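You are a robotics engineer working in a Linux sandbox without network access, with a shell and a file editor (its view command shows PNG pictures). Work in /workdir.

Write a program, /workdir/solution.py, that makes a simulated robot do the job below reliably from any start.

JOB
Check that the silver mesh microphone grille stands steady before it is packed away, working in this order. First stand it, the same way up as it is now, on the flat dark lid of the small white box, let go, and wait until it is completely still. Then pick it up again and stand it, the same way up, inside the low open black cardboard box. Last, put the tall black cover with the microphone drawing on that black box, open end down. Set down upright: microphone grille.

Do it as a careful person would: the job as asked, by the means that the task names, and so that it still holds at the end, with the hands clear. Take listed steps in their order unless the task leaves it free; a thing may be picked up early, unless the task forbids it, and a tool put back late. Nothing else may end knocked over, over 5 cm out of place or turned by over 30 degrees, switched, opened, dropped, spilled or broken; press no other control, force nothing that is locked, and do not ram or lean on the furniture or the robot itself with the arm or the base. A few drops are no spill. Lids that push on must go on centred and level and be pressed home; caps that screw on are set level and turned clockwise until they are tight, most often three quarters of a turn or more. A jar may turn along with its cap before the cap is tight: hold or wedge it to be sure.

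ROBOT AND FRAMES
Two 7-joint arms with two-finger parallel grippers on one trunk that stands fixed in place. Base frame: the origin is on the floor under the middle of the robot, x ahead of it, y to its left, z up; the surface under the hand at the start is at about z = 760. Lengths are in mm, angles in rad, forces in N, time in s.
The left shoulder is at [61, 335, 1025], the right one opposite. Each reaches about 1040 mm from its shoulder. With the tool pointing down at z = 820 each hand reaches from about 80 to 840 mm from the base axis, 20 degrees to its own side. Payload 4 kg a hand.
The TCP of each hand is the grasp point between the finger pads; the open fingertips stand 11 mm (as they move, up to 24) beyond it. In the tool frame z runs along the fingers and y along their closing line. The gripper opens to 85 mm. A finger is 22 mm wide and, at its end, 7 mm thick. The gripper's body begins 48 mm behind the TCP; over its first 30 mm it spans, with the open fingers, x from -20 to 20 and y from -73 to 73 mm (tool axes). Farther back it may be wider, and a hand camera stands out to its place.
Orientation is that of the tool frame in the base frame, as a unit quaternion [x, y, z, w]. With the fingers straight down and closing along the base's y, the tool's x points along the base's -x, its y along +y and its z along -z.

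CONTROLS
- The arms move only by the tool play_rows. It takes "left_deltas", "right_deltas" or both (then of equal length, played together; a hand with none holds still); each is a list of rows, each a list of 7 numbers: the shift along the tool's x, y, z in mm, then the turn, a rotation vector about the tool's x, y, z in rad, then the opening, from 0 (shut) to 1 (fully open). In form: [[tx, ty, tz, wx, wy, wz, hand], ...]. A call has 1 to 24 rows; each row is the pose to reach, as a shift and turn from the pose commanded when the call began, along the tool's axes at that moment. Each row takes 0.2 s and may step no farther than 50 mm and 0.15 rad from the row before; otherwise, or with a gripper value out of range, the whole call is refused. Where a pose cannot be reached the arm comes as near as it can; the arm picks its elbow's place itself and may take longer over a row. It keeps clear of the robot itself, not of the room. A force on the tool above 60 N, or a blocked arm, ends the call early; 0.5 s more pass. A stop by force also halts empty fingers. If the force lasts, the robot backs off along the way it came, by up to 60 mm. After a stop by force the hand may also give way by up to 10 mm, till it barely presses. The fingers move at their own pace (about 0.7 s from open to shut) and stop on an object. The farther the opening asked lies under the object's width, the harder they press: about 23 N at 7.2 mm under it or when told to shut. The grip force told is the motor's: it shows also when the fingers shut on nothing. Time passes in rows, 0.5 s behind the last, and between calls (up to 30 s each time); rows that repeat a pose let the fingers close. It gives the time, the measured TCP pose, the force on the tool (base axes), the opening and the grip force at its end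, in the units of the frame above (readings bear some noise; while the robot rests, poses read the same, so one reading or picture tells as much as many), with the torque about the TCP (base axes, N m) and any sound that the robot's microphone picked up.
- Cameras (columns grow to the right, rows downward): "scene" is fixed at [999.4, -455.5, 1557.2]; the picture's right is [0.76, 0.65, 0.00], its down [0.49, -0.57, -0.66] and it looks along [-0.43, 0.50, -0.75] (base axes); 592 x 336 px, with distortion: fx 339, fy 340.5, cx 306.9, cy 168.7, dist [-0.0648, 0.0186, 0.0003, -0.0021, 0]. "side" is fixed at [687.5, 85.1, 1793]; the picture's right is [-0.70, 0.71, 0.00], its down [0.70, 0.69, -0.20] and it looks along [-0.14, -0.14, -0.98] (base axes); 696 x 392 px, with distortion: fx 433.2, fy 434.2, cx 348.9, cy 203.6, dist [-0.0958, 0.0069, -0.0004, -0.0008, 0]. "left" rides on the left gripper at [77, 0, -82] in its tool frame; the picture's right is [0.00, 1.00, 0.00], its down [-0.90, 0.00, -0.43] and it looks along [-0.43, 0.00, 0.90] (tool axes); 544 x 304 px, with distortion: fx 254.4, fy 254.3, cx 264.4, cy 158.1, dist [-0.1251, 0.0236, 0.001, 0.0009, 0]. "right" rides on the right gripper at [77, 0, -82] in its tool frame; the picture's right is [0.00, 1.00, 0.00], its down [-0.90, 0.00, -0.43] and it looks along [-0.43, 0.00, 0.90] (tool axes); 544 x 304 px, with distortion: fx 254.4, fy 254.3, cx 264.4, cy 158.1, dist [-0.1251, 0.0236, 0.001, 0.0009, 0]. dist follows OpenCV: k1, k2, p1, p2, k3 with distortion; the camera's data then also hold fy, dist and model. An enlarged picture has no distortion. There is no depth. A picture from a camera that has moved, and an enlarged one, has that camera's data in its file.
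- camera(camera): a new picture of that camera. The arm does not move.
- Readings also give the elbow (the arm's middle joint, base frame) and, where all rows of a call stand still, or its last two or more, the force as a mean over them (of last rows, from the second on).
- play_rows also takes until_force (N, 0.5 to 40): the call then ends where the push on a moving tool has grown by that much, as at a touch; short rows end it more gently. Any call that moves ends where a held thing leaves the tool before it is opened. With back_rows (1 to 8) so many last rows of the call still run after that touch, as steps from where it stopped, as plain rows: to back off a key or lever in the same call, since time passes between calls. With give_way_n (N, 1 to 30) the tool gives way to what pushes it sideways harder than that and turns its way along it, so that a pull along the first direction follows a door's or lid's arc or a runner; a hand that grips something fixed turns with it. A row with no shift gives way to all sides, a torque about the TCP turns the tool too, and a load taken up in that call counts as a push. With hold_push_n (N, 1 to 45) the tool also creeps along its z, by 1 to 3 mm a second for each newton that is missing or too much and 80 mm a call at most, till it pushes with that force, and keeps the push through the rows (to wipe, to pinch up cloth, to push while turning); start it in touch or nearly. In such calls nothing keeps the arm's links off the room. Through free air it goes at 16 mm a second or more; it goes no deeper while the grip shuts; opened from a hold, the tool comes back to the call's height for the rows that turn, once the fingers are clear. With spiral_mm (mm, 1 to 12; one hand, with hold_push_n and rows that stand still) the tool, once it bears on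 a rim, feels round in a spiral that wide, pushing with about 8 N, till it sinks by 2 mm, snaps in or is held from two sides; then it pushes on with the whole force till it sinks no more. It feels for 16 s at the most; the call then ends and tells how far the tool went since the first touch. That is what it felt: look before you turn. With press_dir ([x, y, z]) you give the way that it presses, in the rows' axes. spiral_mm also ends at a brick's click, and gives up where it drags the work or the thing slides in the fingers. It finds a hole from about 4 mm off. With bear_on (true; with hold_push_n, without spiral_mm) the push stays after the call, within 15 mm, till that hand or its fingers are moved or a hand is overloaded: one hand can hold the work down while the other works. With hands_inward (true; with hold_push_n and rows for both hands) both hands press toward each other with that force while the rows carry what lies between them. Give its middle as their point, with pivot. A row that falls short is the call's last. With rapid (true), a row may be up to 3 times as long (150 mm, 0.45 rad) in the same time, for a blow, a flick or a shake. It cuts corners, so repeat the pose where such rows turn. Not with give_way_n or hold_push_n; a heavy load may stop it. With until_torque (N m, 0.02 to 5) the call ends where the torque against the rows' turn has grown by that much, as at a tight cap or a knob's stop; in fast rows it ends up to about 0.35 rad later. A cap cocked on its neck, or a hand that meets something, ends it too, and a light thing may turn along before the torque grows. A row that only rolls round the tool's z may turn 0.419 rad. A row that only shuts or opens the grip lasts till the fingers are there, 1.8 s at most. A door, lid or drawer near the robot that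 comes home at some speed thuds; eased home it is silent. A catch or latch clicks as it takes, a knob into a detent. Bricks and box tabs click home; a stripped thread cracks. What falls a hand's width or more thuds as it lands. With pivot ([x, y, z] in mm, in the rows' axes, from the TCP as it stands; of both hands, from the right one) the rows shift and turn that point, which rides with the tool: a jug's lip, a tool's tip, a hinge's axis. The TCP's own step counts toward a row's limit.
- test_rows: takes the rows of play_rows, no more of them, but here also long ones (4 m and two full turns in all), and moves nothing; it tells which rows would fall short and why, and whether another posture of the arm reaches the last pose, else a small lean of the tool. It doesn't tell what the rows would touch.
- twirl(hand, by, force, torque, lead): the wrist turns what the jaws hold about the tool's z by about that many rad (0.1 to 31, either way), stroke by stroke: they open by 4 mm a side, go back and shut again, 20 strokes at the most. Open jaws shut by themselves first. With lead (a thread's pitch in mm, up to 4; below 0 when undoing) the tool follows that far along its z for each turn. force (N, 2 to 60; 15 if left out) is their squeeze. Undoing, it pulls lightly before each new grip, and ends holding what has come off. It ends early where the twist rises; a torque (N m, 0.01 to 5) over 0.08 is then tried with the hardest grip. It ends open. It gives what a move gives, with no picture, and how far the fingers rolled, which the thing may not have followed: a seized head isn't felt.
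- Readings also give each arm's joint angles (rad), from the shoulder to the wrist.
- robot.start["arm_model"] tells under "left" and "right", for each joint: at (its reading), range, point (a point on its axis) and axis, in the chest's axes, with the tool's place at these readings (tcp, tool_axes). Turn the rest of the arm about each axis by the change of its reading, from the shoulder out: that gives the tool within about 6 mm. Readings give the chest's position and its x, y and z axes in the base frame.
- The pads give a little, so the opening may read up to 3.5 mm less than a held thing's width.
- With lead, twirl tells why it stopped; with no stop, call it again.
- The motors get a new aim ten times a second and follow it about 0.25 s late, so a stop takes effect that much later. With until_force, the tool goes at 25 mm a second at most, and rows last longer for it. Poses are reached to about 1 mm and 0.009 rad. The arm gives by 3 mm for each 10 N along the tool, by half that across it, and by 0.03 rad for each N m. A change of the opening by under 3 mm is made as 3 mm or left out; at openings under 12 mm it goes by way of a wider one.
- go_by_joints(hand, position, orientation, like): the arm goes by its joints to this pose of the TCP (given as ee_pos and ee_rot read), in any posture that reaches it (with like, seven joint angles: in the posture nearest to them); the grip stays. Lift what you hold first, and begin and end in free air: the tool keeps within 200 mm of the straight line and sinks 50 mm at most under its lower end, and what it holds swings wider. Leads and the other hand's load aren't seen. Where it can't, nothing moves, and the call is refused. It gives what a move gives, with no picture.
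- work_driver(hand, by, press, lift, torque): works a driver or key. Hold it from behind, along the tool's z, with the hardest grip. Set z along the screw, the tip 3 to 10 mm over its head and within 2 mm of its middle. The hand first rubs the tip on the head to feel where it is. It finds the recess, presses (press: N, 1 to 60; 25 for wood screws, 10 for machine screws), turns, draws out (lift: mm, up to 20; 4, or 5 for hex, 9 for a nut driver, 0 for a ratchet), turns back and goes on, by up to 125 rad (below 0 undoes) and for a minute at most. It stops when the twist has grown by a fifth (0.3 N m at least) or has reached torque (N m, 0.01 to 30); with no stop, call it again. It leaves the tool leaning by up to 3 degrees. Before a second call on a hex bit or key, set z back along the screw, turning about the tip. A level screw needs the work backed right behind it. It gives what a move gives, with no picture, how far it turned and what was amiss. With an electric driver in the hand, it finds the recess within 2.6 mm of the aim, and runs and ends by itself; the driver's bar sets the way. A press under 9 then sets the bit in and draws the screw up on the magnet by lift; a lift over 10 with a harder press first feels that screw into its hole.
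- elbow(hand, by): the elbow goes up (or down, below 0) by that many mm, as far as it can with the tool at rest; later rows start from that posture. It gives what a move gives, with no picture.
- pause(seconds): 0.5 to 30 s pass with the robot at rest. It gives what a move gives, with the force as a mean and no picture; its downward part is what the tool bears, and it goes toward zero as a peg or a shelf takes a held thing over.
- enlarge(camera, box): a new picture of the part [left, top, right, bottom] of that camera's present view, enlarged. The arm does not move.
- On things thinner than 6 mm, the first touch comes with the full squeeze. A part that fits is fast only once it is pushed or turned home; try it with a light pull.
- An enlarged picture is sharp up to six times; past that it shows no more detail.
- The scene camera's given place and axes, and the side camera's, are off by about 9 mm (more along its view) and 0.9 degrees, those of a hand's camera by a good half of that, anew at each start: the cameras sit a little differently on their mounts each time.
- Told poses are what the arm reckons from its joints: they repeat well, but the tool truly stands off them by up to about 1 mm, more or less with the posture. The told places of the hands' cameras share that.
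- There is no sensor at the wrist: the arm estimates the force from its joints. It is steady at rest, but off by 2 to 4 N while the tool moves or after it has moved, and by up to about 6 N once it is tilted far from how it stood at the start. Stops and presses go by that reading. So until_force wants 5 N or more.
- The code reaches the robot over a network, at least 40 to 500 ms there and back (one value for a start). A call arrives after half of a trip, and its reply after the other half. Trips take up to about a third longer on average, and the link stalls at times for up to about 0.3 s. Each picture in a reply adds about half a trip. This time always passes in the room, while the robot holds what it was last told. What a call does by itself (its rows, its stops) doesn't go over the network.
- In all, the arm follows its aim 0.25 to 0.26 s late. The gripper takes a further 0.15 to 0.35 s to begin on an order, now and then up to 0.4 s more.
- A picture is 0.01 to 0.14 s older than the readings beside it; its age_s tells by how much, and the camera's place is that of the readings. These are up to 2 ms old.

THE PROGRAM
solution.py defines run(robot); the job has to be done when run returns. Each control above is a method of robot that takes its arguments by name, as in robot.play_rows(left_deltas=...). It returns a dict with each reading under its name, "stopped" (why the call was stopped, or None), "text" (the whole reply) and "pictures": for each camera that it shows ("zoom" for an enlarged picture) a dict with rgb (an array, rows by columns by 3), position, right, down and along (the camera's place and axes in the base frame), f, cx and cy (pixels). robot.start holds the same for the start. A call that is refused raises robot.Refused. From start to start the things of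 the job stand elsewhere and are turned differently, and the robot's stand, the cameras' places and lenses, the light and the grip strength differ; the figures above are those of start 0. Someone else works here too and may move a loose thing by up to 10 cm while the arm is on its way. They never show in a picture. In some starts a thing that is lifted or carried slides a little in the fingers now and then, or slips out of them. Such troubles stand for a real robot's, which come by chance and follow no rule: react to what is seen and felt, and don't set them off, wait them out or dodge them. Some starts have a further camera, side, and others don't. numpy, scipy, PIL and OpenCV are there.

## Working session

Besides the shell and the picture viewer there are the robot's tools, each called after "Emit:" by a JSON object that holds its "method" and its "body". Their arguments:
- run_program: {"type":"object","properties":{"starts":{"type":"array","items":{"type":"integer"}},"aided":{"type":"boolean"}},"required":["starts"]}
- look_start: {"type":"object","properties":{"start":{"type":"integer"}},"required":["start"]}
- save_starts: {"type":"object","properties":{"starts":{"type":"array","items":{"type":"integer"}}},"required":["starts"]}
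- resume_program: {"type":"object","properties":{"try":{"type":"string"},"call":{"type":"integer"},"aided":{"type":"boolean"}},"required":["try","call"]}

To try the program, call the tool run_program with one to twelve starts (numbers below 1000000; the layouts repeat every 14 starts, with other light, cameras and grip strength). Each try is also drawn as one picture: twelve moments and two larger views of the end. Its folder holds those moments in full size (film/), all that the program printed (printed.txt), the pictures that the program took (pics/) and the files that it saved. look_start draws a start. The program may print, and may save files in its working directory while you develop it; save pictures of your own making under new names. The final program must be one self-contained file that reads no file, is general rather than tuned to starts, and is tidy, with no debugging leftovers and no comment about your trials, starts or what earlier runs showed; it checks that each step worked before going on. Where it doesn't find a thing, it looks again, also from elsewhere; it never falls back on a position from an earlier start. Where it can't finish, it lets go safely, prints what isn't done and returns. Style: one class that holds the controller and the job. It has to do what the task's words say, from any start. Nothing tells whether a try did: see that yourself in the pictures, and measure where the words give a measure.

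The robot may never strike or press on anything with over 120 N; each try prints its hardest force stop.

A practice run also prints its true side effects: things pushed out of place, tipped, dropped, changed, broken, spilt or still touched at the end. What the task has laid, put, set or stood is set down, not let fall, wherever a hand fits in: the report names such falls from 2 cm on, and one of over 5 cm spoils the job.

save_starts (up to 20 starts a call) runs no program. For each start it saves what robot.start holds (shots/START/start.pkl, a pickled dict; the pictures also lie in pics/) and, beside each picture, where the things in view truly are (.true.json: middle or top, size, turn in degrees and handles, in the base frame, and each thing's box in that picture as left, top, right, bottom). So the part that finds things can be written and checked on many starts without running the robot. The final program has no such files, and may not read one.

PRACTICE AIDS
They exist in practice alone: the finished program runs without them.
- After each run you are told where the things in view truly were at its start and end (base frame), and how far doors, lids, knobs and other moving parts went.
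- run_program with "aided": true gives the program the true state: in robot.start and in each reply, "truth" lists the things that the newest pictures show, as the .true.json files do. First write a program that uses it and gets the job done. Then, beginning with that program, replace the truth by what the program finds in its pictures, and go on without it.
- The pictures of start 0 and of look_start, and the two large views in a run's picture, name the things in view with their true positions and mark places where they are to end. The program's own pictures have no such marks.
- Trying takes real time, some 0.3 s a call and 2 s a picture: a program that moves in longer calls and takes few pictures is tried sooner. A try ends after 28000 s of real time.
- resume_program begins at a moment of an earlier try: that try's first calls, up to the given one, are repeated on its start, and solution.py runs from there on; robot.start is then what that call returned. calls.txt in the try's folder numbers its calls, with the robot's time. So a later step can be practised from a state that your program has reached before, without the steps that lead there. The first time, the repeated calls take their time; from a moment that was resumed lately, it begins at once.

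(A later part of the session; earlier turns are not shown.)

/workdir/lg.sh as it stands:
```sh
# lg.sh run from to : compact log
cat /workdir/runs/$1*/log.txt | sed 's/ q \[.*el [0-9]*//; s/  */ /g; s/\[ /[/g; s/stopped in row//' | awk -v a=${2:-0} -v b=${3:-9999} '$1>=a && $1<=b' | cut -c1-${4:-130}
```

Emit:
{"method": "run_program", "body": {"starts": [15,18], "aided": true}}

```text
start 15: the program ran to its end; ended at 221 s after 169 calls; force stops 0; side effects: none; picture: runs/016_start15/film.png
truly, at the start (base frame, mm): microphone grille middle [332.0, 6.0, 787.0], turned 163.0 degrees; cable box lid middle [868.0, -138.0, 807.0], turned -112.0 degrees; microphone box top [893.0, -45.0, 764.0], turned -115.0 degrees; microphone box lid middle [488.0, -244.0, 823.0], turned -22.0 degrees; microphone box middle [893.0, -45.0, 785.0], turned -115.0 degrees; music keyboard cord middle [621.0, -137.0, 768.0]; top c piano key middle [662.0, -4.0, 783.0], turned to -0.0 degrees (shut 0.0, open 4.0); high b piano key middle [671.0, 13.0, 783.0], turned to -0.0 degrees (shut 0.0, open 4.0); high a piano key middle [681.0, 33.0, 783.0], turned to -0.0 degrees (shut 0.0, open 4.0); high g piano key middle [693.0, 50.0, 783.0], turned to -0.0 degrees (shut 0.0, open 4.0); sticky note middle [834.0, 251.0, 1002.0], turned -112.0 degrees; high a sharp piano key middle [697.0, 8.0, 787.0], turned to -0.0 degrees (shut 0.0, open 4.0); high f piano key middle [709.0, 64.0, 783.0], turned to -0.0 degrees (shut 0.0, open 4.0); high g sharp piano key middle [710.0, 25.0, 787.0], turned to -0.0 degrees (shut 0.0, open 4.0); high e piano key middle [720.0, 79.0, 783.0], turned to -0.0 degrees (shut 0.0, open 4.0); high f sharp piano key middle [722.0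, 41.0, 787.0], turned to -0.0 degrees (shut 0.0, open 4.0)
truly, at the end (base frame, mm): microphone grille middle [881.0, -36.0, 791.0], turned -128.0 degrees; cable box lid middle [868.0, -138.0, 807.0], turned -112.0 degrees; microphone box top [896.0, -44.0, 764.0], turned -116.0 degrees; microphone box lid middle [896.0, -43.0, 827.0], turned 64.0 degrees; microphone box middle [896.0, -44.0, 785.0], turned -116.0 degrees; high g piano key middle [693.0, 50.0, 783.0], turned to -0.0 degrees (shut 0.0, open 4.0); high a piano key middle [681.0, 33.0, 783.0], turned to -0.0 degrees (shut 0.0, open 4.0); high f piano key middle [709.0, 64.0, 783.0], turned to -0.0 degrees (shut 0.0, open 4.0); high g sharp piano key middle [710.0, 25.0, 787.0], turned to -0.0 degrees (shut 0.0, open 4.0); high b piano key middle [671.0, 13.0, 783.0], turned to -0.0 degrees (shut 0.0, open 4.0); high f sharp piano key middle [722.0, 41.0, 787.0], turned to -0.0 degrees (shut 0.0, open 4.0); high e piano key middle [720.0, 79.0, 783.0], turned to -0.0 degrees (shut 0.0, open 4.0); high a sharp piano key middle [697.0, 8.0, 787.0], turned to -0.0 degrees (shut 0.0, open 4.0); top c piano key middle [662.0, -4.0, 783.0], turned to -0.0 degrees (shut 0.0, open 4.0); high d piano key middle [730.0, 99.0, 783.0], turned to -0.0 degrees (shut 0.0, open 4.0); high d sharp piano key middle [746.0, 74.0, 787.0], turned to -0.0 degrees (shut 0.0, open 4.0)
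truly, parts that move: top c piano key turns from 0 (shut) to 4 (open) degrees: -0 at the start, -0 to -0 on the way, -0 at the end; high b piano key turns from 0 (shut) to 4 (open) degrees: -0 at the start, -0 to -0 on the way, -0 at the end; high a piano key turns from 0 (shut) to 4 (open) degrees: -0 at the start, -0 to -0 on the way, -0 at the end; high g piano key turns from 0 (shut) to 4 (open) degrees: -0 at the start, -0 to -0 on the way, -0 at the end; high a sharp piano key turns from 0 (shut) to 4 (open) degrees: -0 at the start, -0 to -0 on the way, -0 at the end; high f piano key turns from 0 (shut) to 4 (open) degrees: -0 at the start, -0 to -0 on the way, -0 at the end; high g sharp piano key turns from 0 (shut) to 4 (open) degrees: -0 at the start, -0 to -0 on the way, -0 at the end; high e piano key turns from 0 (shut) to 4 (open) degrees: -0 at the start, -0 to -0 on the way, -0 at the end
Done: the grille stood steady and is packed under its cover.

start 18: the program ran to its end; ended at 275 s after 169 calls; force stops 0; side effects: none; picture: runs/016_start18/film.png
truly, at the start (base frame, mm): microphone grille middle [356.0, 57.0, 787.0], turned -65.0 degrees; cable box lid middle [918.0, -138.0, 807.0], turned -112.0 degrees; microphone box top [943.0, -45.0, 764.0], turned -115.0 degrees; microphone box lid middle [543.0, -155.0, 823.0], turned 66.0 degrees; microphone box middle [943.0, -45.0, 785.0], turned -115.0 degrees; earphone case lid middle [480.0, 400.0, 779.0], turned to -0.0 degrees (shut 0.0, open 120.0); earphone case middle [480.0, 400.0, 766.0], turned -90.0 degrees
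truly, at the end (base frame, mm): microphone grille middle [933.0, -36.0, 791.0], turned -5.0 degrees; cable box lid middle [918.0, -138.0, 807.0], turned -112.0 degrees; microphone box top [947.0, -44.0, 764.0], turned -115.0 degrees; microphone box lid middle [947.0, -44.0, 827.0], turned 65.0 degrees; microphone box middle [947.0, -44.0, 785.0], turned -115.0 degrees; high a piano key middle [731.0, 33.0, 783.0], turned to -0.0 degrees (shut 0.0, open 4.0); high g piano key middle [743.0, 50.0, 783.0], turned to -0.0 degrees (shut 0.0, open 4.0); high b piano key middle [721.0, 13.0, 783.0], turned to -0.0 degrees (shut 0.0, open 4.0); high f piano key middle [759.0, 64.0, 783.0], turned to -0.0 degrees (shut 0.0, open 4.0); top c piano key middle [712.0, -4.0, 783.0], turned to -0.0 degrees (shut 0.0, open 4.0); high e piano key middle [770.0, 79.0, 783.0], turned to -0.0 degrees (shut 0.0, open 4.0); high g sharp piano key middle [760.0, 25.0, 787.0], turned to -0.0 degrees (shut 0.0, open 4.0); high a sharp piano key middle [747.0, 8.0, 787.0], turned to -0.0 degrees (shut 0.0, open 4.0); high f sharp piano key middle [772.0, 41.0, 787.0], turned to -0.0 degrees (shut 0.0, open 4.0); high d piano key middle [780.0, 99.0, 783.0], turned to -0.0 degrees (shut 0.0, open 4.0); high d sharp piano key middle [796.0, 74.0, 787.0], turned to -0.0 degrees (shut 0.0, open 4.0)
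truly, parts that move: earphone case lid turns from 0 (shut) to 120 (open) degrees: -0 at the start, -0 to -0 on the way, -0 at the end; top c piano key turns from 0 (shut) to 4 (open) degrees: -0 at the start, -0 to -0 on the way, -0 at the end; high b piano key turns from 0 (shut) to 4 (open) degrees: -0 at the start, -0 to -0 on the way, -0 at the end; high a sharp piano key turns from 0 (shut) to 4 (open) degrees: -0 at the start, -0 to -0 on the way, -0 at the end; high a piano key turns from 0 (shut) to 4 (open) degrees: -0 at the start, -0 to -0 on the way, -0 at the end; high g sharp piano key turns from 0 (shut) to 4 (open) degrees: -0 at the start, -0 to -0 on the way, -0 at the end; high g piano key turns from 0 (shut) to 4 (open) degrees: -0 at the start, -0 to -0 on the way, -0 at the end; high f sharp piano key turns from 0 (shut) to 4 (open) degrees: -0 at the start, -0 to -0 on the way, -0 at the end
Done: the grille stood steady and is packed under its cover.
```

```bash
cd /workdir; cp solution.py keep_016_dev.py; sh lg.sh 016_start15 138 170 125
```

```text
138 190.9 play [766.6 17.3 971.2] az -26 t 55 F [-0.5, 1.8, -3.5] w 70.0 7.1 
144 190.9 load cover pic 79 [801.1 -1. 860.6] err [-0.9 1. -0.4 1. 0. 0. ] shift [0.4 -1.3 -0.6] [-0. -0.2 0. ]
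145 194.8 play [857.7 -25.7 942.3] az -26 t 55 F [-1.4, 2.1, -2.2] w 70.0 8.3 
146 196.3 play [839.7 -34.9 934. ] az -37 t 60 F [1.0, 2.4, -1.4] w 70.0 7.5 
149 196.3 load cover pic 82 [886.9 -44.7 827.1] err [-0.4 0.3 -0.5 0.6 8.1 8. ] shift [0. 0. 0.] [0. 0. 0.]
150 199.2 play [839.1 -35.2 919.2] az -37 t 60 F [-1.4, 0.7, 0.0] w 70.0 7.9 
151 200.4 play [846.3 -39.3 919.9] az -37 t 60 F [-1.3, 1.8, -1.6] w 70.0 7.7 
152 202.0 play [852.5 -41.5 918.7] az -35 t 56 F [-0.4, 0.9, -1.0] w 70.0 7.9 
153 203.4 play [855.4 -36.1 919.6] az -36 t 56 F [0.0, 1.0, -2.9] w 70.0 7.7 
154 205.5 play [860.8 -24.4 914.8] az -26 t 55 F [0.2, 2.0, -2.1] w 70.0 7.8 
155 207.9 play [859.8 -24.5 905.9] az -26 t 55 F [0.4, 1.6, -1.7] w 70.0 7.3 
158 207.9 load cover pic 85 [894.2 -42.5 795.2] err [-0.7 1.3 -0.8 1. 0.2 0. ] shift [0. 0. -0.] [0. 0. 0.]
159 211.4 play [860.2 -24.1 874.3] az -26 t 56 F [1.0, 0.7, 1.8] w 70.0 7.6 
160 213.0 paus [860.2 -24. 874.3] az -26 t 56 F [1.0, 0.9, 2.0] w 70.0 7.6 
163 213.0 load cover pic 88 [895.1 -42.3 763.8] err [-1.1 0.7 -0.2 1. 0.2 0. ] shift [0. 0. 0.] [0. 0. 0.]
164 216.0 play [859.8 -25. 870.4] az -26 t 56 F [0.5, 2.5, -2.4] w 85.2 0.0 
165 217.3 play [859.5 -24.3 894.7] az -26 t 55 F [-0.6, 2.0, -2.5] w 85.2 0.1 
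166 218.5 play [815. -2.4 939.5] az -26 t 56 F [0.1, -0.1, -1.3] w 85.2 0.1 
167 218.5 see cover pic 89 [893.8 -38.6 764.8] err [-1.9 2.8 0.8 0.8 1.5 0. ] m 1.00 0.66 0.00
167 218.5 PRINT Done: the grille stood steady and is packed under its cover.
167 218.5 ===== withdraw
168 219.6 play [815.2 -2.1 970.3] az -26 t 56 F [1.7, 2.7, -1.2] w 85.2 0.1 
169 221.3 play [657.3 74.1 990.2] az -26 t 56 F [1.6, 1.9, -1.0] w 85.2 0.0 
```

View /workdir/runs/016_start15/film.png

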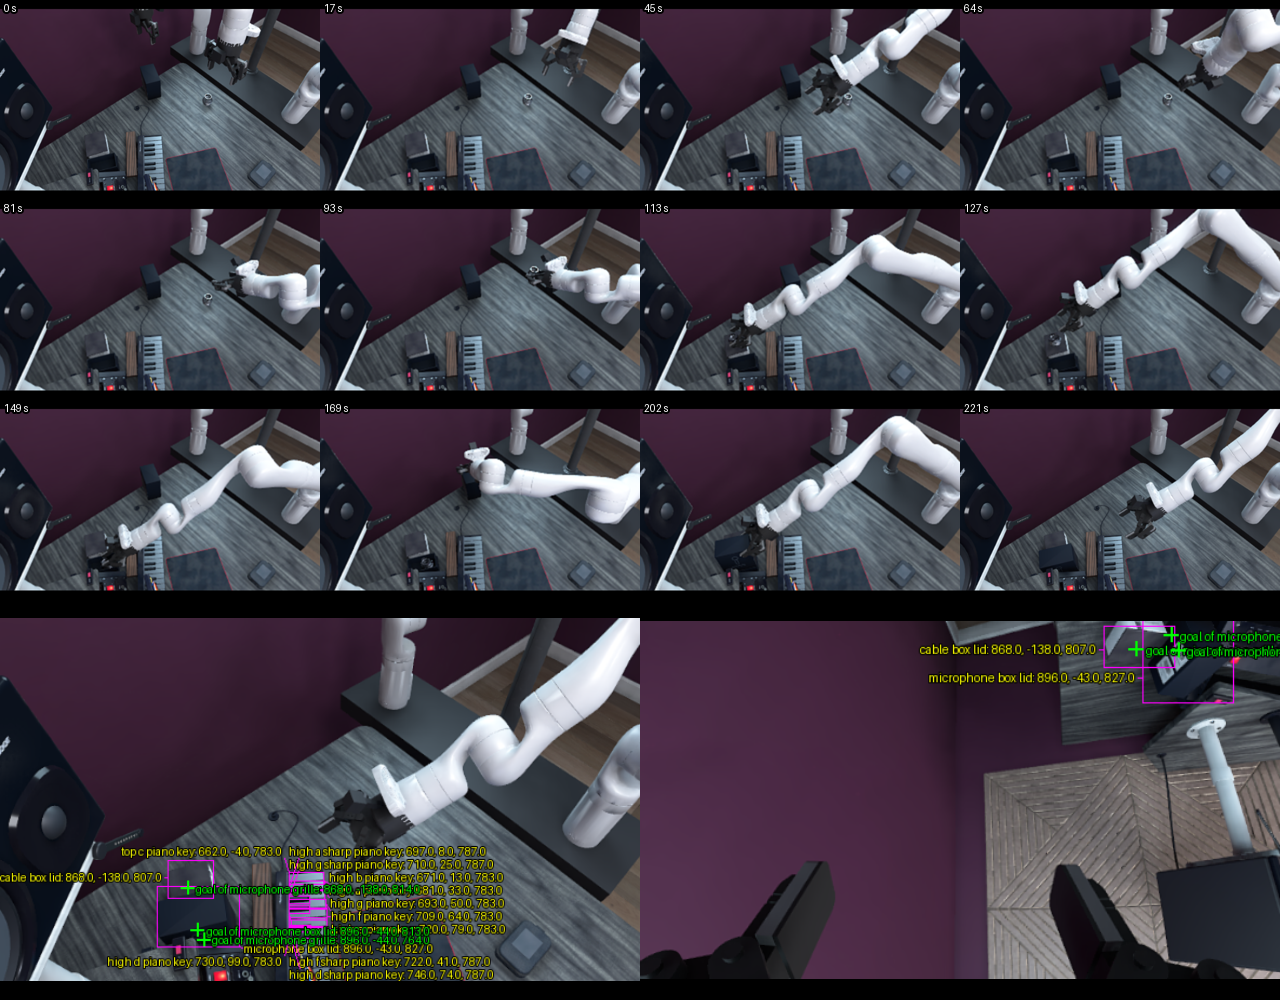

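Emit:
{"method": "run_program", "body": {"starts": [14,16,17,19,20,21,22,23,24,25,26,27], "aided": true}}

```text
start 14: the program ran to its end; ended at 211 s after 172 calls; force stops 0; side effects: none; picture: runs/017_start14/film.png
truly, at the start (base frame, mm): microphone grille middle [462.0, 9.0, 787.0], turned -81.0 degrees; cable box lid middle [868.0, -88.0, 807.0], turned -112.0 degrees; microphone box top [893.0, 5.0, 764.0], turned -115.0 degrees; microphone box lid middle [480.0, -93.0, 823.0], turned -113.0 degrees; microphone box middle [893.0, 5.0, 785.0], turned -115.0 degrees; high a piano key middle [681.0, 83.0, 783.0], turned to -0.0 degrees (shut 0.0, open 4.0); high b piano key middle [671.0, 63.0, 783.0], turned to -0.0 degrees (shut 0.0, open 4.0); high g piano key middle [693.0, 100.0, 783.0], turned to -0.0 degrees (shut 0.0, open 4.0); top c piano key middle [662.0, 46.0, 783.0], turned to -0.0 degrees (shut 0.0, open 4.0); high f piano key middle [709.0, 114.0, 783.0], turned to -0.0 degrees (shut 0.0, open 4.0); high e piano key middle [720.0, 129.0, 783.0], turned to -0.0 degrees (shut 0.0, open 4.0); high a sharp piano key middle [697.0, 58.0, 787.0], turned to -0.0 degrees (shut 0.0, open 4.0); high g sharp piano key middle [710.0, 75.0, 787.0], turned to -0.0 degrees (shut 0.0, open 4.0); high d piano key middle [730.0, 149.0, 783.0], turned to -0.0 degrees (shut 0.0, open 4.0); high f sharp piano key middle [722.0, 91.0, 787.0], turned to -0.0 degrees (shut 0.0, open 4.0); sticky note middle [834.0, 301.0, 1002.0], turned -112.0 degrees
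truly, at the end (base frame, mm): microphone grille middle [881.0, 14.0, 791.0], turned -26.0 degrees; cable box lid middle [868.0, -88.0, 807.0], turned -112.0 degrees; microphone box top [896.0, 8.0, 764.0], turned -115.0 degrees; microphone box lid middle [897.0, 7.0, 827.0], turned -115.0 degrees; microphone box middle [896.0, 8.0, 785.0], turned -115.0 degrees; high g piano key middle [693.0, 100.0, 783.0], turned to -0.0 degrees (shut 0.0, open 4.0); high a piano key middle [681.0, 83.0, 783.0], turned to -0.0 degrees (shut 0.0, open 4.0); high f piano key middle [709.0, 114.0, 783.0], turned to -0.0 degrees (shut 0.0, open 4.0); high g sharp piano key middle [710.0, 75.0, 787.0], turned to -0.0 degrees (shut 0.0, open 4.0); high b piano key middle [671.0, 63.0, 783.0], turned to -0.0 degrees (shut 0.0, open 4.0); high f sharp piano key middle [722.0, 91.0, 787.0], turned to -0.0 degrees (shut 0.0, open 4.0); high e piano key middle [720.0, 129.0, 783.0], turned to -0.0 degrees (shut 0.0, open 4.0); high a sharp piano key middle [697.0, 58.0, 787.0], turned to -0.0 degrees (shut 0.0, open 4.0); top c piano key middle [662.0, 46.0, 783.0], turned to -0.0 degrees (shut 0.0, open 4.0); high d piano key middle [730.0, 149.0, 783.0], turned to -0.0 degrees (shut 0.0, open 4.0); high d sharp piano key middle [746.0, 124.0, 787.0], turned to -0.0 degrees (shut 0.0, open 4.0)
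truly, parts that move: high a piano key turns from 0 (shut) to 4 (open) degrees: -0 at the start, -0 to -0 on the way, -0 at the end; high b piano key turns from 0 (shut) to 4 (open) degrees: -0 at the start, -0 to -0 on the way, -0 at the end; high g piano key turns from 0 (shut) to 4 (open) degrees: -0 at the start, -0 to -0 on the way, -0 at the end; top c piano key turns from 0 (shut) to 4 (open) degrees: -0 at the start, -0 to -0 on the way, -0 at the end; high f piano key turns from 0 (shut) to 4 (open) degrees: -0 at the start, -0 to -0 on the way, -0 at the end; high e piano key turns from 0 (shut) to 4 (open) degrees: -0 at the start, -0 to -0 on the way, -0 at the end; high a sharp piano key turns from 0 (shut) to 4 (open) degrees: -0 at the start, -0 to -0 on the way, -0 at the end; high g sharp piano key turns from 0 (shut) to 4 (open) degrees: -0 at the start, -0 to -0 on the way, -0 at the end
Done: the grille stood steady and is packed under its cover.

start 16: the program ran to its end; ended at 332 s after 206 calls; force stops 0; side effects: none; picture: runs/017_start16/film.png
truly, at the start (base frame, mm): microphone grille middle [247.0, 193.0, 787.0], turned 7.0 degrees; cable box lid middle [868.0, -88.0, 807.0], turned -112.0 degrees; microphone box top [893.0, 5.0, 764.0], turned -115.0 degrees; microphone box lid middle [496.0, -96.0, 823.0], turned 71.0 degrees; microphone box middle [893.0, 5.0, 785.0], turned -115.0 degrees; music keyboard cord middle [621.0, -87.0, 768.0]; top c piano key middle [662.0, 46.0, 783.0], turned to -0.0 degrees (shut 0.0, open 4.0); high b piano key middle [671.0, 63.0, 783.0], turned to -0.0 degrees (shut 0.0, open 4.0); high a sharp piano key middle [697.0, 58.0, 787.0], turned to -0.0 degrees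 (shut 0.0, open 4.0); high a piano key middle [681.0, 83.0, 783.0], turned to -0.0 degrees (shut 0.0, open 4.0); high g sharp piano key middle [710.0, 75.0, 787.0], turned to -0.0 degrees (shut 0.0, open 4.0); high g piano key middle [693.0, 100.0, 783.0], turned to -0.0 degrees (shut 0.0, open 4.0); earphone case lid middle [430.0, 450.0, 779.0], turned to -0.0 degrees (shut 0.0, open 120.0); high f sharp piano key middle [722.0, 91.0, 787.0], turned to -0.0 degrees (shut 0.0, open 4.0); earphone case middle [430.0, 450.0, 766.0], turned -90.0 degrees
truly, at the end (base frame, mm): microphone grille middle [881.0, 15.0, 791.0], turned 97.0 degrees; cable box lid middle [868.0, -88.0, 807.0], turned -112.0 degrees; microphone box top [895.0, 8.0, 764.0], turned -116.0 degrees; microphone box lid middle [896.0, 7.0, 827.0], turned 64.0 degrees; microphone box middle [895.0, 8.0, 785.0], turned -116.0 degrees; high g piano key middle [693.0, 100.0, 783.0], turned to -0.0 degrees (shut 0.0, open 4.0); high a piano key middle [681.0, 83.0, 783.0], turned to -0.0 degrees (shut 0.0, open 4.0); high f piano key middle [709.0, 114.0, 783.0], turned to -0.0 degrees (shut 0.0, open 4.0); high f sharp piano key middle [722.0, 91.0, 787.0], turned to -0.0 degrees (shut 0.0, open 4.0); high g sharp piano key middle [710.0, 75.0, 787.0], turned to -0.0 degrees (shut 0.0, open 4.0); high e piano key middle [720.0, 129.0, 783.0], turned to -0.0 degrees (shut 0.0, open 4.0); high b piano key middle [671.0, 63.0, 783.0], turned to -0.0 degrees (shut 0.0, open 4.0); high a sharp piano key middle [697.0, 58.0, 787.0], turned to -0.0 degrees (shut 0.0, open 4.0); high d piano key middle [730.0, 149.0, 783.0], turned to -0.0 degrees (shut 0.0, open 4.0); high d sharp piano key middle [746.0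, 124.0, 787.0], turned to -0.0 degrees (shut 0.0, open 4.0); top c piano key middle [662.0, 46.0, 783.0], turned to -0.0 degrees (shut 0.0, open 4.0)
truly, parts that move: top c piano key turns from 0 (shut) to 4 (open) degrees: -0 at the start, -0 to -0 on the way, -0 at the end; high b piano key turns from 0 (shut) to 4 (open) degrees: -0 at the start, -0 to -0 on the way, -0 at the end; high a sharp piano key turns from 0 (shut) to 4 (open) degrees: -0 at the start, -0 to -0 on the way, -0 at the end; high a piano key turns from 0 (shut) to 4 (open) degrees: -0 at the start, -0 to -0 on the way, -0 at the end; high g sharp piano key turns from 0 (shut) to 4 (open) degrees: -0 at the start, -0 to -0 on the way, -0 at the end; high g piano key turns from 0 (shut) to 4 (open) degrees: -0 at the start, -0 to -0 on the way, -0 at the end; earphone case lid turns from 0 (shut) to 120 (open) degrees: -0 at the start, -0 to -0 on the way, -0 at the end; high f sharp piano key turns from 0 (shut) to 4 (open) degrees: -0 at the start, -0 to -0 on the way, -0 at the end
Done: the grille stood steady and is packed under its cover.

start 17: the program ran to its end; ended at 247 s after 199 calls; force stops 0; side effects: none; picture: runs/017_start17/film.png
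truly, at the start (base frame, mm): microphone grille middle [526.0, 42.0, 787.0], turned -144.0 degrees; cable box lid middle [868.0, -88.0, 807.0], turned -112.0 degrees; microphone box top [893.0, 5.0, 764.0], turned -115.0 degrees; microphone box lid middle [483.0, -177.0, 823.0], turned 164.0 degrees; microphone box middle [893.0, 5.0, 785.0], turned -115.0 degrees; music keyboard cord middle [621.0, -87.0, 768.0]; top c piano key middle [662.0, 46.0, 783.0], turned to -0.0 degrees (shut 0.0, open 4.0); high b piano key middle [671.0, 63.0, 783.0], turned to -0.0 degrees (shut 0.0, open 4.0); high a piano key middle [681.0, 83.0, 783.0], turned to -0.0 degrees (shut 0.0, open 4.0); high g piano key middle [693.0, 100.0, 783.0], turned to -0.0 degrees (shut 0.0, open 4.0); high a sharp piano key middle [697.0, 58.0, 787.0], turned to -0.0 degrees (shut 0.0, open 4.0); high f piano key middle [709.0, 114.0, 783.0], turned to -0.0 degrees (shut 0.0, open 4.0); high g sharp piano key middle [710.0, 75.0, 787.0], turned to -0.0 degrees (shut 0.0, open 4.0); high e piano key middle [720.0, 129.0, 783.0], turned to -0.0 degrees (shut 0.0, open 4.0); high f sharp piano key middle [722.0, 91.0, 787.0], turned to -0.0 degrees (shut 0.0, open 4.0); high d piano key middle [730.0, 149.0, 783.0], turned to -0.0 degrees (shut 0.0, open 4.0)
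truly, at the end (base frame, mm): microphone grille middle [884.0, 13.0, 791.0], turned -170.0 degrees; cable box lid middle [868.0, -88.0, 807.0], turned -112.0 degrees; microphone box top [898.0, 7.0, 764.0], turned -115.0 degrees; microphone box lid middle [898.0, 7.0, 827.0], turned -115.0 degrees; microphone box middle [898.0, 7.0, 785.0], turned -115.0 degrees; high g piano key middle [693.0, 100.0, 783.0], turned to -0.0 degrees (shut 0.0, open 4.0); high a piano key middle [681.0, 83.0, 783.0], turned to -0.0 degrees (shut 0.0, open 4.0); high f piano key middle [709.0, 114.0, 783.0], turned to -0.0 degrees (shut 0.0, open 4.0); high g sharp piano key middle [710.0, 75.0, 787.0], turned to -0.0 degrees (shut 0.0, open 4.0); high f sharp piano key middle [722.0, 91.0, 787.0], turned to -0.0 degrees (shut 0.0, open 4.0); high b piano key middle [671.0, 63.0, 783.0], turned to -0.0 degrees (shut 0.0, open 4.0); high e piano key middle [720.0, 129.0, 783.0], turned to -0.0 degrees (shut 0.0, open 4.0); high a sharp piano key middle [697.0, 58.0, 787.0], turned to -0.0 degrees (shut 0.0, open 4.0); top c piano key middle [662.0, 46.0, 783.0], turned to -0.0 degrees (shut 0.0, open 4.0); high d piano key middle [730.0, 149.0, 783.0], turned to -0.0 degrees (shut 0.0, open 4.0); high d sharp piano key middle [746.0, 124.0, 787.0], turned to -0.0 degrees (shut 0.0, open 4.0)
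truly, parts that move: top c piano key turns from 0 (shut) to 4 (open) degrees: -0 at the start, -0 to -0 on the way, -0 at the end; high b piano key turns from 0 (shut) to 4 (open) degrees: -0 at the start, -0 to -0 on the way, -0 at the end; high a piano key turns from 0 (shut) to 4 (open) degrees: -0 at the start, -0 to -0 on the way, -0 at the end; high g piano key turns from 0 (shut) to 4 (open) degrees: -0 at the start, -0 to -0 on the way, -0 at the end; high a sharp piano key turns from 0 (shut) to 4 (open) degrees: -0 at the start, -0 to -0 on the way, -0 at the end; high f piano key turns from 0 (shut) to 4 (open) degrees: -0 at the start, -0 to -0 on the way, -0 at the end; high g sharp piano key turns from 0 (shut) to 4 (open) degrees: -0 at the start, -0 to -0 on the way, -0 at the end; high e piano key turns from 0 (shut) to 4 (open) degrees: -0 at the start, -0 to -0 on the way, -0 at the end
Done: the grille stood steady and is packed under its cover.

start 19: the program ran to its end; ended at 247 s after 205 calls; force stops 0; side effects: none; picture: runs/017_start19/film.png
truly, at the start (base frame, mm): microphone grille middle [298.0, 124.0, 787.0], turned 59.0 degrees; cable box lid middle [868.0, -88.0, 807.0], turned -112.0 degrees; microphone box top [893.0, 5.0, 764.0], turned -115.0 degrees; microphone box lid middle [474.0, -152.0, 823.0], turned 165.0 degrees; microphone box middle [893.0, 5.0, 785.0], turned -115.0 degrees; music keyboard cord middle [621.0, -87.0, 768.0]; top c piano key middle [662.0, 46.0, 783.0], turned to -0.0 degrees (shut 0.0, open 4.0); high b piano key middle [671.0, 63.0, 783.0], turned to -0.0 degrees (shut 0.0, open 4.0); high a piano key middle [681.0, 83.0, 783.0], turned to -0.0 degrees (shut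 0.0, open 4.0); high g piano key middle [693.0, 100.0, 783.0], turned to -0.0 degrees (shut 0.0, open 4.0); high a sharp piano key middle [697.0, 58.0, 787.0], turned to -0.0 degrees (shut 0.0, open 4.0); high f piano key middle [709.0, 114.0, 783.0], turned to -0.0 degrees (shut 0.0, open 4.0); high g sharp piano key middle [710.0, 75.0, 787.0], turned to -0.0 degrees (shut 0.0, open 4.0); high e piano key middle [720.0, 129.0, 783.0], turned to -0.0 degrees (shut 0.0, open 4.0); high f sharp piano key middle [722.0, 91.0, 787.0], turned to -0.0 degrees (shut 0.0, open 4.0); high d piano key middle [730.0, 149.0, 783.0], turned to -0.0 degrees (shut 0.0, open 4.0)
truly, at the end (base frame, mm): microphone grille middle [886.0, 17.0, 791.0], turned 144.0 degrees; cable box lid middle [868.0, -88.0, 807.0], turned -112.0 degrees; microphone box top [900.0, 9.0, 764.0], turned -116.0 degrees; microphone box lid middle [900.0, 8.0, 827.0], turned -116.0 degrees; microphone box middle [900.0, 9.0, 785.0], turned -116.0 degrees; high g piano key middle [693.0, 100.0, 783.0], turned to -0.0 degrees (shut 0.0, open 4.0); high a piano key middle [681.0, 83.0, 783.0], turned to -0.0 degrees (shut 0.0, open 4.0); high f piano key middle [709.0, 114.0, 783.0], turned to -0.0 degrees (shut 0.0, open 4.0); high g sharp piano key middle [710.0, 75.0, 787.0], turned to -0.0 degrees (shut 0.0, open 4.0); high f sharp piano key middle [722.0, 91.0, 787.0], turned to -0.0 degrees (shut 0.0, open 4.0); high b piano key middle [671.0, 63.0, 783.0], turned to -0.0 degrees (shut 0.0, open 4.0); high e piano key middle [720.0, 129.0, 783.0], turned to -0.0 degrees (shut 0.0, open 4.0); high a sharp piano key middle [697.0, 58.0, 787.0], turned to -0.0 degrees (shut 0.0, open 4.0); high d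 piano key middle [730.0, 149.0, 783.0], turned to -0.0 degrees (shut 0.0, open 4.0); top c piano key middle [662.0, 46.0, 783.0], turned to -0.0 degrees (shut 0.0, open 4.0); high d sharp piano key middle [746.0, 124.0, 787.0], turned to -0.0 degrees (shut 0.0, open 4.0)
truly, parts that move: top c piano key turns from 0 (shut) to 4 (open) degrees: -0 at the start, -0 to -0 on the way, -0 at the end; high b piano key turns from 0 (shut) to 4 (open) degrees: -0 at the start, -0 to -0 on the way, -0 at the end; high a piano key turns from 0 (shut) to 4 (open) degrees: -0 at the start, -0 to -0 on the way, -0 at the end; high g piano key turns from 0 (shut) to 4 (open) degrees: -0 at the start, -0 to -0 on the way, -0 at the end; high a sharp piano key turns from 0 (shut) to 4 (open) degrees: -0 at the start, -0 to -0 on the way, -0 at the end; high f piano key turns from 0 (shut) to 4 (open) degrees: -0 at the start, -0 to -0 on the way, -0 at the end; high g sharp piano key turns from 0 (shut) to 4 (open) degrees: -0 at the start, -0 to -0 on the way, -0 at the end; high e piano key turns from 0 (shut) to 4 (open) degrees: -0 at the start, -0 to -0 on the way, -0 at the end
Done: the grille stood steady and is packed under its cover.

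start 20: the program ran to its end; ended at 316 s after 226 calls; force stops 0; side effects: none; picture: runs/017_start20/film.png
truly, at the start (base frame, mm): microphone grille middle [333.0, -107.0, 787.0], turned -171.0 degrees; cable box lid middle [868.0, -138.0, 807.0], turned -112.0 degrees; microphone box top [893.0, -45.0, 764.0], turned -115.0 degrees; microphone box lid middle [471.0, -168.0, 823.0], turned 78.0 degrees; microphone box middle [893.0, -45.0, 785.0], turned -115.0 degrees; top c piano key middle [662.0, -4.0, 783.0], turned to -0.0 degrees (shut 0.0, open 4.0); high b piano key middle [671.0, 13.0, 783.0], turned to -0.0 degrees (shut 0.0, open 4.0); high a piano key middle [681.0, 33.0, 783.0], turned to -0.0 degrees (shut 0.0, open 4.0); high g piano key middle [693.0, 50.0, 783.0], turned to -0.0 degrees (shut 0.0, open 4.0); high a sharp piano key middle [697.0, 8.0, 787.0], turned to -0.0 degrees (shut 0.0, open 4.0); high f piano key middle [709.0, 64.0, 783.0], turned to -0.0 degrees (shut 0.0, open 4.0); high g sharp piano key middle [710.0, 25.0, 787.0], turned to -0.0 degrees (shut 0.0, open 4.0); high e piano key middle [720.0, 79.0, 783.0], turned to -0.0 degrees (shut 0.0, open 4.0); high f sharp piano key middle [722.0, 41.0, 787.0], turned to -0.0 degrees (shut 0.0, open 4.0); high d piano key middle [730.0, 99.0, 783.0], turned to -0.0 degrees (shut 0.0, open 4.0); high d sharp piano key middle [746.0, 74.0, 787.0], turned to -0.0 degrees (shut 0.0, open 4.0)
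truly, at the end (base frame, mm): microphone grille middle [883.0, -35.0, 791.0], turned -112.0 degrees; cable box lid middle [868.0, -138.0, 807.0], turned -112.0 degrees; microphone box top [896.0, -43.0, 764.0], turned -116.0 degrees; microphone box lid middle [896.0, -44.0, 827.0], turned 64.0 degrees; microphone box middle [896.0, -43.0, 785.0], turned -116.0 degrees; high g piano key middle [693.0, 50.0, 783.0], turned to -0.0 degrees (shut 0.0, open 4.0); high a piano key middle [681.0, 33.0, 783.0], turned to -0.0 degrees (shut 0.0, open 4.0); high f piano key middle [709.0, 64.0, 783.0], turned to -0.0 degrees (shut 0.0, open 4.0); high g sharp piano key middle [710.0, 25.0, 787.0], turned to -0.0 degrees (shut 0.0, open 4.0); high f sharp piano key middle [722.0, 41.0, 787.0], turned to -0.0 degrees (shut 0.0, open 4.0); high b piano key middle [671.0, 13.0, 783.0], turned to -0.0 degrees (shut 0.0, open 4.0); high e piano key middle [720.0, 79.0, 783.0], turned to -0.0 degrees (shut 0.0, open 4.0); high a sharp piano key middle [697.0, 8.0, 787.0], turned to -0.0 degrees (shut 0.0, open 4.0); top c piano key middle [662.0, -4.0, 783.0], turned to -0.0 degrees (shut 0.0, open 4.0); high d piano key middle [730.0, 99.0, 783.0], turned to -0.0 degrees (shut 0.0, open 4.0); high d sharp piano key middle [746.0, 74.0, 787.0], turned to -0.0 degrees (shut 0.0, open 4.0)
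truly, parts that move: top c piano key turns from 0 (shut) to 4 (open) degrees: -0 at the start, -0 to -0 on the way, -0 at the end; high b piano key turns from 0 (shut) to 4 (open) degrees: -0 at the start, -0 to -0 on the way, -0 at the end; high a piano key turns from 0 (shut) to 4 (open) degrees: -0 at the start, -0 to -0 on the way, -0 at the end; high g piano key turns from 0 (shut) to 4 (open) degrees: -0 at the start, -0 to -0 on the way, -0 at the end; high a sharp piano key turns from 0 (shut) to 4 (open) degrees: -0 at the start, -0 to -0 on the way, -0 at the end; high f piano key turns from 0 (shut) to 4 (open) degrees: -0 at the start, -0 to -0 on the way, -0 at the end; high g sharp piano key turns from 0 (shut) to 4 (open) degrees: -0 at the start, -0 to -0 on the way, -0 at the end; high e piano key turns from 0 (shut) to 4 (open) degrees: -0 at the start, -0 to -0 on the way, -0 at the end
Done: the grille stood steady and is packed under its cover.

start 21: the program ran to its end; ended at 364 s after 214 calls; force stops 0; side effects: none; picture: runs/017_start21/film.png
truly, at the start (base frame, mm): microphone grille middle [483.0, 86.0, 787.0], turned -92.0 degrees; cable box lid middle [868.0, -88.0, 807.0], turned -112.0 degrees; microphone box top [893.0, 5.0, 764.0], turned -115.0 degrees; microphone box lid middle [478.0, -66.0, 823.0], turned -152.0 degrees; microphone box middle [893.0, 5.0, 785.0], turned -115.0 degrees; top c piano key middle [662.0, 46.0, 783.0], turned to -0.0 degrees (shut 0.0, open 4.0); high b piano key middle [671.0, 63.0, 783.0], turned to -0.0 degrees (shut 0.0, open 4.0); high a piano key middle [681.0, 83.0, 783.0], turned to -0.0 degrees (shut 0.0, open 4.0); high g piano key middle [693.0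, 100.0, 783.0], turned to -0.0 degrees (shut 0.0, open 4.0); high f piano key middle [709.0, 114.0, 783.0], turned to -0.0 degrees (shut 0.0, open 4.0); high a sharp piano key middle [697.0, 58.0, 787.0], turned to -0.0 degrees (shut 0.0, open 4.0); earphone case lid middle [430.0, 450.0, 779.0], turned to -0.0 degrees (shut 0.0, open 120.0); music keyboard cord middle [621.0, -87.0, 768.0]; high g sharp piano key middle [710.0, 75.0, 787.0], turned to -0.0 degrees (shut 0.0, open 4.0); high e piano key middle [720.0, 129.0, 783.0], turned to -0.0 degrees (shut 0.0, open 4.0); high f sharp piano key middle [722.0, 91.0, 787.0], turned to -0.0 degrees (shut 0.0, open 4.0)
truly, at the end (base frame, mm): microphone grille middle [882.0, 11.0, 791.0], turned -54.0 degrees; cable box lid middle [868.0, -87.0, 807.0], turned -112.0 degrees; microphone box top [895.0, 5.0, 764.0], turned -116.0 degrees; microphone box lid middle [895.0, 4.0, 827.0], turned -116.0 degrees; microphone box middle [895.0, 5.0, 785.0], turned -116.0 degrees; high g piano key middle [693.0, 100.0, 783.0], turned to -0.0 degrees (shut 0.0, open 4.0); high a piano key middle [681.0, 83.0, 783.0], turned to -0.0 degrees (shut 0.0, open 4.0); high f piano key middle [709.0, 114.0, 783.0], turned to -0.0 degrees (shut 0.0, open 4.0); high f sharp piano key middle [722.0, 91.0, 787.0], turned to -0.0 degrees (shut 0.0, open 4.0); high g sharp piano key middle [710.0, 75.0, 787.0], turned to -0.0 degrees (shut 0.0, open 4.0); high e piano key middle [720.0, 129.0, 783.0], turned to -0.0 degrees (shut 0.0, open 4.0); high b piano key middle [671.0, 63.0, 783.0], turned to -0.0 degrees (shut 0.0, open 4.0); high a sharp piano key middle [697.0, 58.0, 787.0], turned to -0.0 degrees (shut 0.0, open 4.0);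 high d piano key middle [730.0, 149.0, 783.0], turned to -0.0 degrees (shut 0.0, open 4.0); high d sharp piano key middle [746.0, 124.0, 787.0], turned to -0.0 degrees (shut 0.0, open 4.0); top c piano key middle [662.0, 46.0, 783.0], turned to -0.0 degrees (shut 0.0, open 4.0)
truly, parts that move: top c piano key turns from 0 (shut) to 4 (open) degrees: -0 at the start, -0 to -0 on the way, -0 at the end; high b piano key turns from 0 (shut) to 4 (open) degrees: -0 at the start, -0 to -0 on the way, -0 at the end; high a piano key turns from 0 (shut) to 4 (open) degrees: -0 at the start, -0 to -0 on the way, -0 at the end; high g piano key turns from 0 (shut) to 4 (open) degrees: -0 at the start, -0 to -0 on the way, -0 at the end; high f piano key turns from 0 (shut) to 4 (open) degrees: -0 at the start, -0 to -0 on the way, -0 at the end; high a sharp piano key turns from 0 (shut) to 4 (open) degrees: -0 at the start, -0 to -0 on the way, -0 at the end; earphone case lid turns from 0 (shut) to 120 (open) degrees: -0 at the start, -0 to -0 on the way, -0 at the end; high g sharp piano key turns from 0 (shut) to 4 (open) degrees: -0 at the start, -0 to -0 on the way, -0 at the end
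Setback: the grille did not come down on its place
Done: the grille stood steady and is packed under its cover.

start 22: the program ran to its end; ended at 431 s after 313 calls; force stops 0; side effects: none; picture: runs/017_start22/film.png
truly, at the start (base frame, mm): microphone grille middle [427.0, 273.0, 787.0], turned 162.0 degrees; cable box lid middle [918.0, -38.0, 807.0], turned -112.0 degrees; microphone box top [943.0, 55.0, 764.0], turned -115.0 degrees; microphone box lid middle [550.0, 43.0, 823.0], turned 99.0 degrees; microphone box middle [943.0, 55.0, 785.0], turned -115.0 degrees; music keyboard cord middle [671.0, -37.0, 768.0]
truly, at the end (base frame, mm): microphone grille middle [827.0, 65.0, 808.0], turned -168.0 degrees; cable box lid middle [918.0, -38.0, 807.0], turned -112.0 degrees; microphone box top [948.0, 56.0, 764.0], turned -114.0 degrees; microphone box lid middle [550.0, 43.0, 823.0], turned 99.0 degrees; microphone box middle [948.0, 56.0, 785.0], turned -114.0 degrees; high b piano key middle [721.0, 113.0, 783.0], turned to -0.0 degrees (shut 0.0, open 4.0); top c piano key middle [712.0, 96.0, 783.0], turned to -0.0 degrees (shut 0.0, open 4.0); high a piano key middle [731.0, 133.0, 783.0], turned to -0.0 degrees (shut 0.0, open 4.0); high g piano key middle [743.0, 150.0, 783.0], turned to -0.0 degrees (shut 0.0, open 4.0); high a sharp piano key middle [747.0, 108.0, 787.0], turned to -0.0 degrees (shut 0.0, open 4.0); high g sharp piano key middle [760.0, 125.0, 787.0], turned to -0.0 degrees (shut 0.0, open 4.0); high f piano key middle [759.0, 164.0, 783.0], turned to -0.0 degrees (shut 0.0, open 4.0); high f sharp piano key middle [772.0, 141.0, 787.0], turned to -0.0 degrees (shut 0.0, open 4.0);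 high e piano key middle [770.0, 179.0, 783.0], turned to -0.0 degrees (shut 0.0, open 4.0); high d piano key middle [780.0, 199.0, 783.0], turned to -0.0 degrees (shut 0.0, open 4.0); high d sharp piano key middle [796.0, 174.0, 787.0], turned to -0.0 degrees (shut 0.0, open 4.0)
truly, parts that move: top c piano key turns from 0 (shut) to 4 (open) degrees: -0 at the start, -0 to -0 on the way, -0 at the end; high b piano key turns from 0 (shut) to 4 (open) degrees: -0 at the start, -0 to -0 on the way, -0 at the end; high a piano key turns from 0 (shut) to 4 (open) degrees: -0 at the start, -0 to -0 on the way, -0 at the end; high g piano key turns from 0 (shut) to 4 (open) degrees: -0 at the start, -0 to -0 on the way, -0 at the end; high a sharp piano key turns from 0 (shut) to 4 (open) degrees: -0 at the start, -0 to -0 on the way, -0 at the end; high g sharp piano key turns from 0 (shut) to 4 (open) degrees: -0 at the start, -0 to -0 on the way, -0 at the end; high f sharp piano key turns from 0 (shut) to 4 (open) degrees: -0 at the start, -0 to -0 on the way, -0 at the end; high f piano key turns from 0 (shut) to 4 (open) degrees: -0 at the start, -0 to -0 on the way, -0 at the end
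Setback: the hand did not get through: stopped in row 4 (left hand): the held thing left the tool; the commanded pose is now the measured one
Setback: the grille did not come down on its place
Setback: the hand did not get through: stopped in row 5 (left hand): the held thing left the tool; the commanded pose is now the measured one
Setback: the grille has moved
Setback: the grille has moved
Not done: standing the grille in the black box; putting the cover on the black box

start 23: the program ran to its end; ended at 312 s after 202 calls; force stops 0; side effects: none; picture: runs/017_start23/film.png
truly, at the start (base frame, mm): microphone grille middle [411.0, 166.0, 787.0], turned 38.0 degrees; cable box lid middle [868.0, -88.0, 807.0], turned -112.0 degrees; microphone box top [893.0, 5.0, 764.0], turned -115.0 degrees; microphone box lid middle [473.0, -135.0, 823.0], turned 152.0 degrees; microphone box middle [893.0, 5.0, 785.0], turned -115.0 degrees; music keyboard cord middle [621.0, -87.0, 768.0]; top c piano key middle [662.0, 46.0, 783.0], turned to -0.0 degrees (shut 0.0, open 4.0); high b piano key middle [671.0, 63.0, 783.0], turned to -0.0 degrees (shut 0.0, open 4.0); high a sharp piano key middle [697.0, 58.0, 787.0], turned to -0.0 degrees (shut 0.0, open 4.0); high a piano key middle [681.0, 83.0, 783.0], turned to -0.0 degrees (shut 0.0, open 4.0); high g sharp piano key middle [710.0, 75.0, 787.0], turned to -0.0 degrees (shut 0.0, open 4.0); earphone case lid middle [430.0, 450.0, 779.0], turned to -0.0 degrees (shut 0.0, open 120.0); high g piano key middle [693.0, 100.0, 783.0], turned to -0.0 degrees (shut 0.0, open 4.0); high f sharp piano key middle [722.0, 91.0, 787.0], turned to -0.0 degrees (shut 0.0, open 4.0); earphone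 case middle [430.0, 450.0, 766.0], turned -90.0 degrees; wooden palm rest middle [773.0, 31.0, 770.0], turned -124.0 degrees
truly, at the end (base frame, mm): microphone grille middle [887.0, 14.0, 791.0], turned 83.0 degrees; cable box lid middle [868.0, -88.0, 807.0], turned -112.0 degrees; microphone box top [901.0, 7.0, 764.0], turned -115.0 degrees; microphone box lid middle [900.0, 7.0, 827.0], turned -115.0 degrees; microphone box middle [901.0, 7.0, 785.0], turned -115.0 degrees; high g piano key middle [693.0, 100.0, 783.0], turned to -0.0 degrees (shut 0.0, open 4.0); high a piano key middle [681.0, 83.0, 783.0], turned to -0.0 degrees (shut 0.0, open 4.0); high f piano key middle [709.0, 114.0, 783.0], turned to -0.0 degrees (shut 0.0, open 4.0); high b piano key middle [671.0, 63.0, 783.0], turned to -0.0 degrees (shut 0.0, open 4.0); high g sharp piano key middle [710.0, 75.0, 787.0], turned to -0.0 degrees (shut 0.0, open 4.0); high f sharp piano key middle [722.0, 91.0, 787.0], turned to -0.0 degrees (shut 0.0, open 4.0); high a sharp piano key middle [697.0, 58.0, 787.0], turned to -0.0 degrees (shut 0.0, open 4.0); high e piano key middle [720.0, 129.0, 783.0], turned to -0.0 degrees (shut 0.0, open 4.0); top c piano key middle [662.0, 46.0, 783.0], turned to -0.0 degrees (shut 0.0, open 4.0); high d piano key middle [730.0, 149.0, 783.0], turned to -0.0 degrees (shut 0.0, open 4.0); high d sharp piano key middle [746.0, 124.0, 787.0], turned to -0.0 degrees (shut 0.0, open 4.0)
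truly, parts that move: top c piano key turns from 0 (shut) to 4 (open) degrees: -0 at the start, -0 to -0 on the way, -0 at the end; high b piano key turns from 0 (shut) to 4 (open) degrees: -0 at the start, -0 to -0 on the way, -0 at the end; high a sharp piano key turns from 0 (shut) to 4 (open) degrees: -0 at the start, -0 to -0 on the way, -0 at the end; high a piano key turns from 0 (shut) to 4 (open) degrees: -0 at the start, -0 to -0 on the way, -0 at the end; high g sharp piano key turns from 0 (shut) to 4 (open) degrees: -0 at the start, -0 to -0 on the way, -0 at the end; earphone case lid turns from 0 (shut) to 120 (open) degrees: -0 at the start, -0 to -0 on the way, -0 at the end; high g piano key turns from 0 (shut) to 4 (open) degrees: -0 at the start, -0 to -0 on the way, -0 at the end; high f sharp piano key turns from 0 (shut) to 4 (open) degrees: -0 at the start, -0 to -0 on the way, -0 at the end
Done: the grille stood steady and is packed under its cover.

start 24: the program ran to its end; ended at 249 s after 177 calls; force stops 0; side effects: none; picture: runs/017_start24/film.png
truly, at the start (base frame, mm): microphone grille middle [384.0, 81.0, 787.0], turned 144.0 degrees; cable box lid middle [868.0, -138.0, 807.0], turned -112.0 degrees; microphone box top [893.0, -45.0, 764.0], turned -115.0 degrees; microphone box lid middle [485.0, -84.0, 823.0], turned -8.0 degrees; microphone box middle [893.0, -45.0, 785.0], turned -115.0 degrees; music keyboard cord middle [621.0, -137.0, 768.0]; top c piano key middle [662.0, -4.0, 783.0], turned to -0.0 degrees (shut 0.0, open 4.0); high b piano key middle [671.0, 13.0, 783.0], turned to -0.0 degrees (shut 0.0, open 4.0); high a piano key middle [681.0, 33.0, 783.0], turned to -0.0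 degrees (shut 0.0, open 4.0); high g piano key middle [693.0, 50.0, 783.0], turned to -0.0 degrees (shut 0.0, open 4.0); high f piano key middle [709.0, 64.0, 783.0], turned to -0.0 degrees (shut 0.0, open 4.0); high a sharp piano key middle [697.0, 8.0, 787.0], turned to -0.0 degrees (shut 0.0, open 4.0); high g sharp piano key middle [710.0, 25.0, 787.0], turned to -0.0 degrees (shut 0.0, open 4.0); high e piano key middle [720.0, 79.0, 783.0], turned to -0.0 degrees (shut 0.0, open 4.0); sticky note middle [834.0, 251.0, 1002.0], turned -112.0 degrees; high f sharp piano key middle [722.0, 41.0, 787.0], turned to -0.0 degrees (shut 0.0, open 4.0)
truly, at the end (base frame, mm): microphone grille middle [881.0, -38.0, 791.0], turned -158.0 degrees; cable box lid middle [868.0, -138.0, 807.0], turned -112.0 degrees; microphone box top [896.0, -43.0, 764.0], turned -115.0 degrees; microphone box lid middle [895.0, -43.0, 827.0], turned 65.0 degrees; microphone box middle [896.0, -43.0, 785.0], turned -115.0 degrees; high g piano key middle [693.0, 50.0, 783.0], turned to -0.0 degrees (shut 0.0, open 4.0); high a piano key middle [681.0, 33.0, 783.0], turned to -0.0 degrees (shut 0.0, open 4.0); high f piano key middle [709.0, 64.0, 783.0], turned to -0.0 degrees (shut 0.0, open 4.0); high b piano key middle [671.0, 13.0, 783.0], turned to -0.0 degrees (shut 0.0, open 4.0); high g sharp piano key middle [710.0, 25.0, 787.0], turned to -0.0 degrees (shut 0.0, open 4.0); high f sharp piano key middle [722.0, 41.0, 787.0], turned to -0.0 degrees (shut 0.0, open 4.0); high a sharp piano key middle [697.0, 8.0, 787.0], turned to -0.0 degrees (shut 0.0, open 4.0); high e piano key middle [720.0, 79.0, 783.0], turned to -0.0 degrees (shut 0.0, open 4.0); top c piano key middle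 [662.0, -4.0, 783.0], turned to -0.0 degrees (shut 0.0, open 4.0); high d piano key middle [730.0, 99.0, 783.0], turned to -0.0 degrees (shut 0.0, open 4.0); high d sharp piano key middle [746.0, 74.0, 787.0], turned to -0.0 degrees (shut 0.0, open 4.0)
truly, parts that move: top c piano key turns from 0 (shut) to 4 (open) degrees: -0 at the start, -0 to -0 on the way, -0 at the end; high b piano key turns from 0 (shut) to 4 (open) degrees: -0 at the start, -0 to -0 on the way, -0 at the end; high a piano key turns from 0 (shut) to 4 (open) degrees: -0 at the start, -0 to -0 on the way, -0 at the end; high g piano key turns from 0 (shut) to 4 (open) degrees: -0 at the start, -0 to -0 on the way, -0 at the end; high f piano key turns from 0 (shut) to 4 (open) degrees: -0 at the start, -0 to -0 on the way, -0 at the end; high a sharp piano key turns from 0 (shut) to 4 (open) degrees: -0 at the start, -0 to -0 on the way, -0 at the end; high g sharp piano key turns from 0 (shut) to 4 (open) degrees: -0 at the start, -0 to -0 on the way, -0 at the end; high e piano key turns from 0 (shut) to 4 (open) degrees: -0 at the start, -0 to -0 on the way, -0 at the end
Done: the grille stood steady and is packed under its cover.

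start 25: the program ran to its end; ended at 244 s after 166 calls; force stops 0; side effects: none; picture: runs/017_start25/film.png
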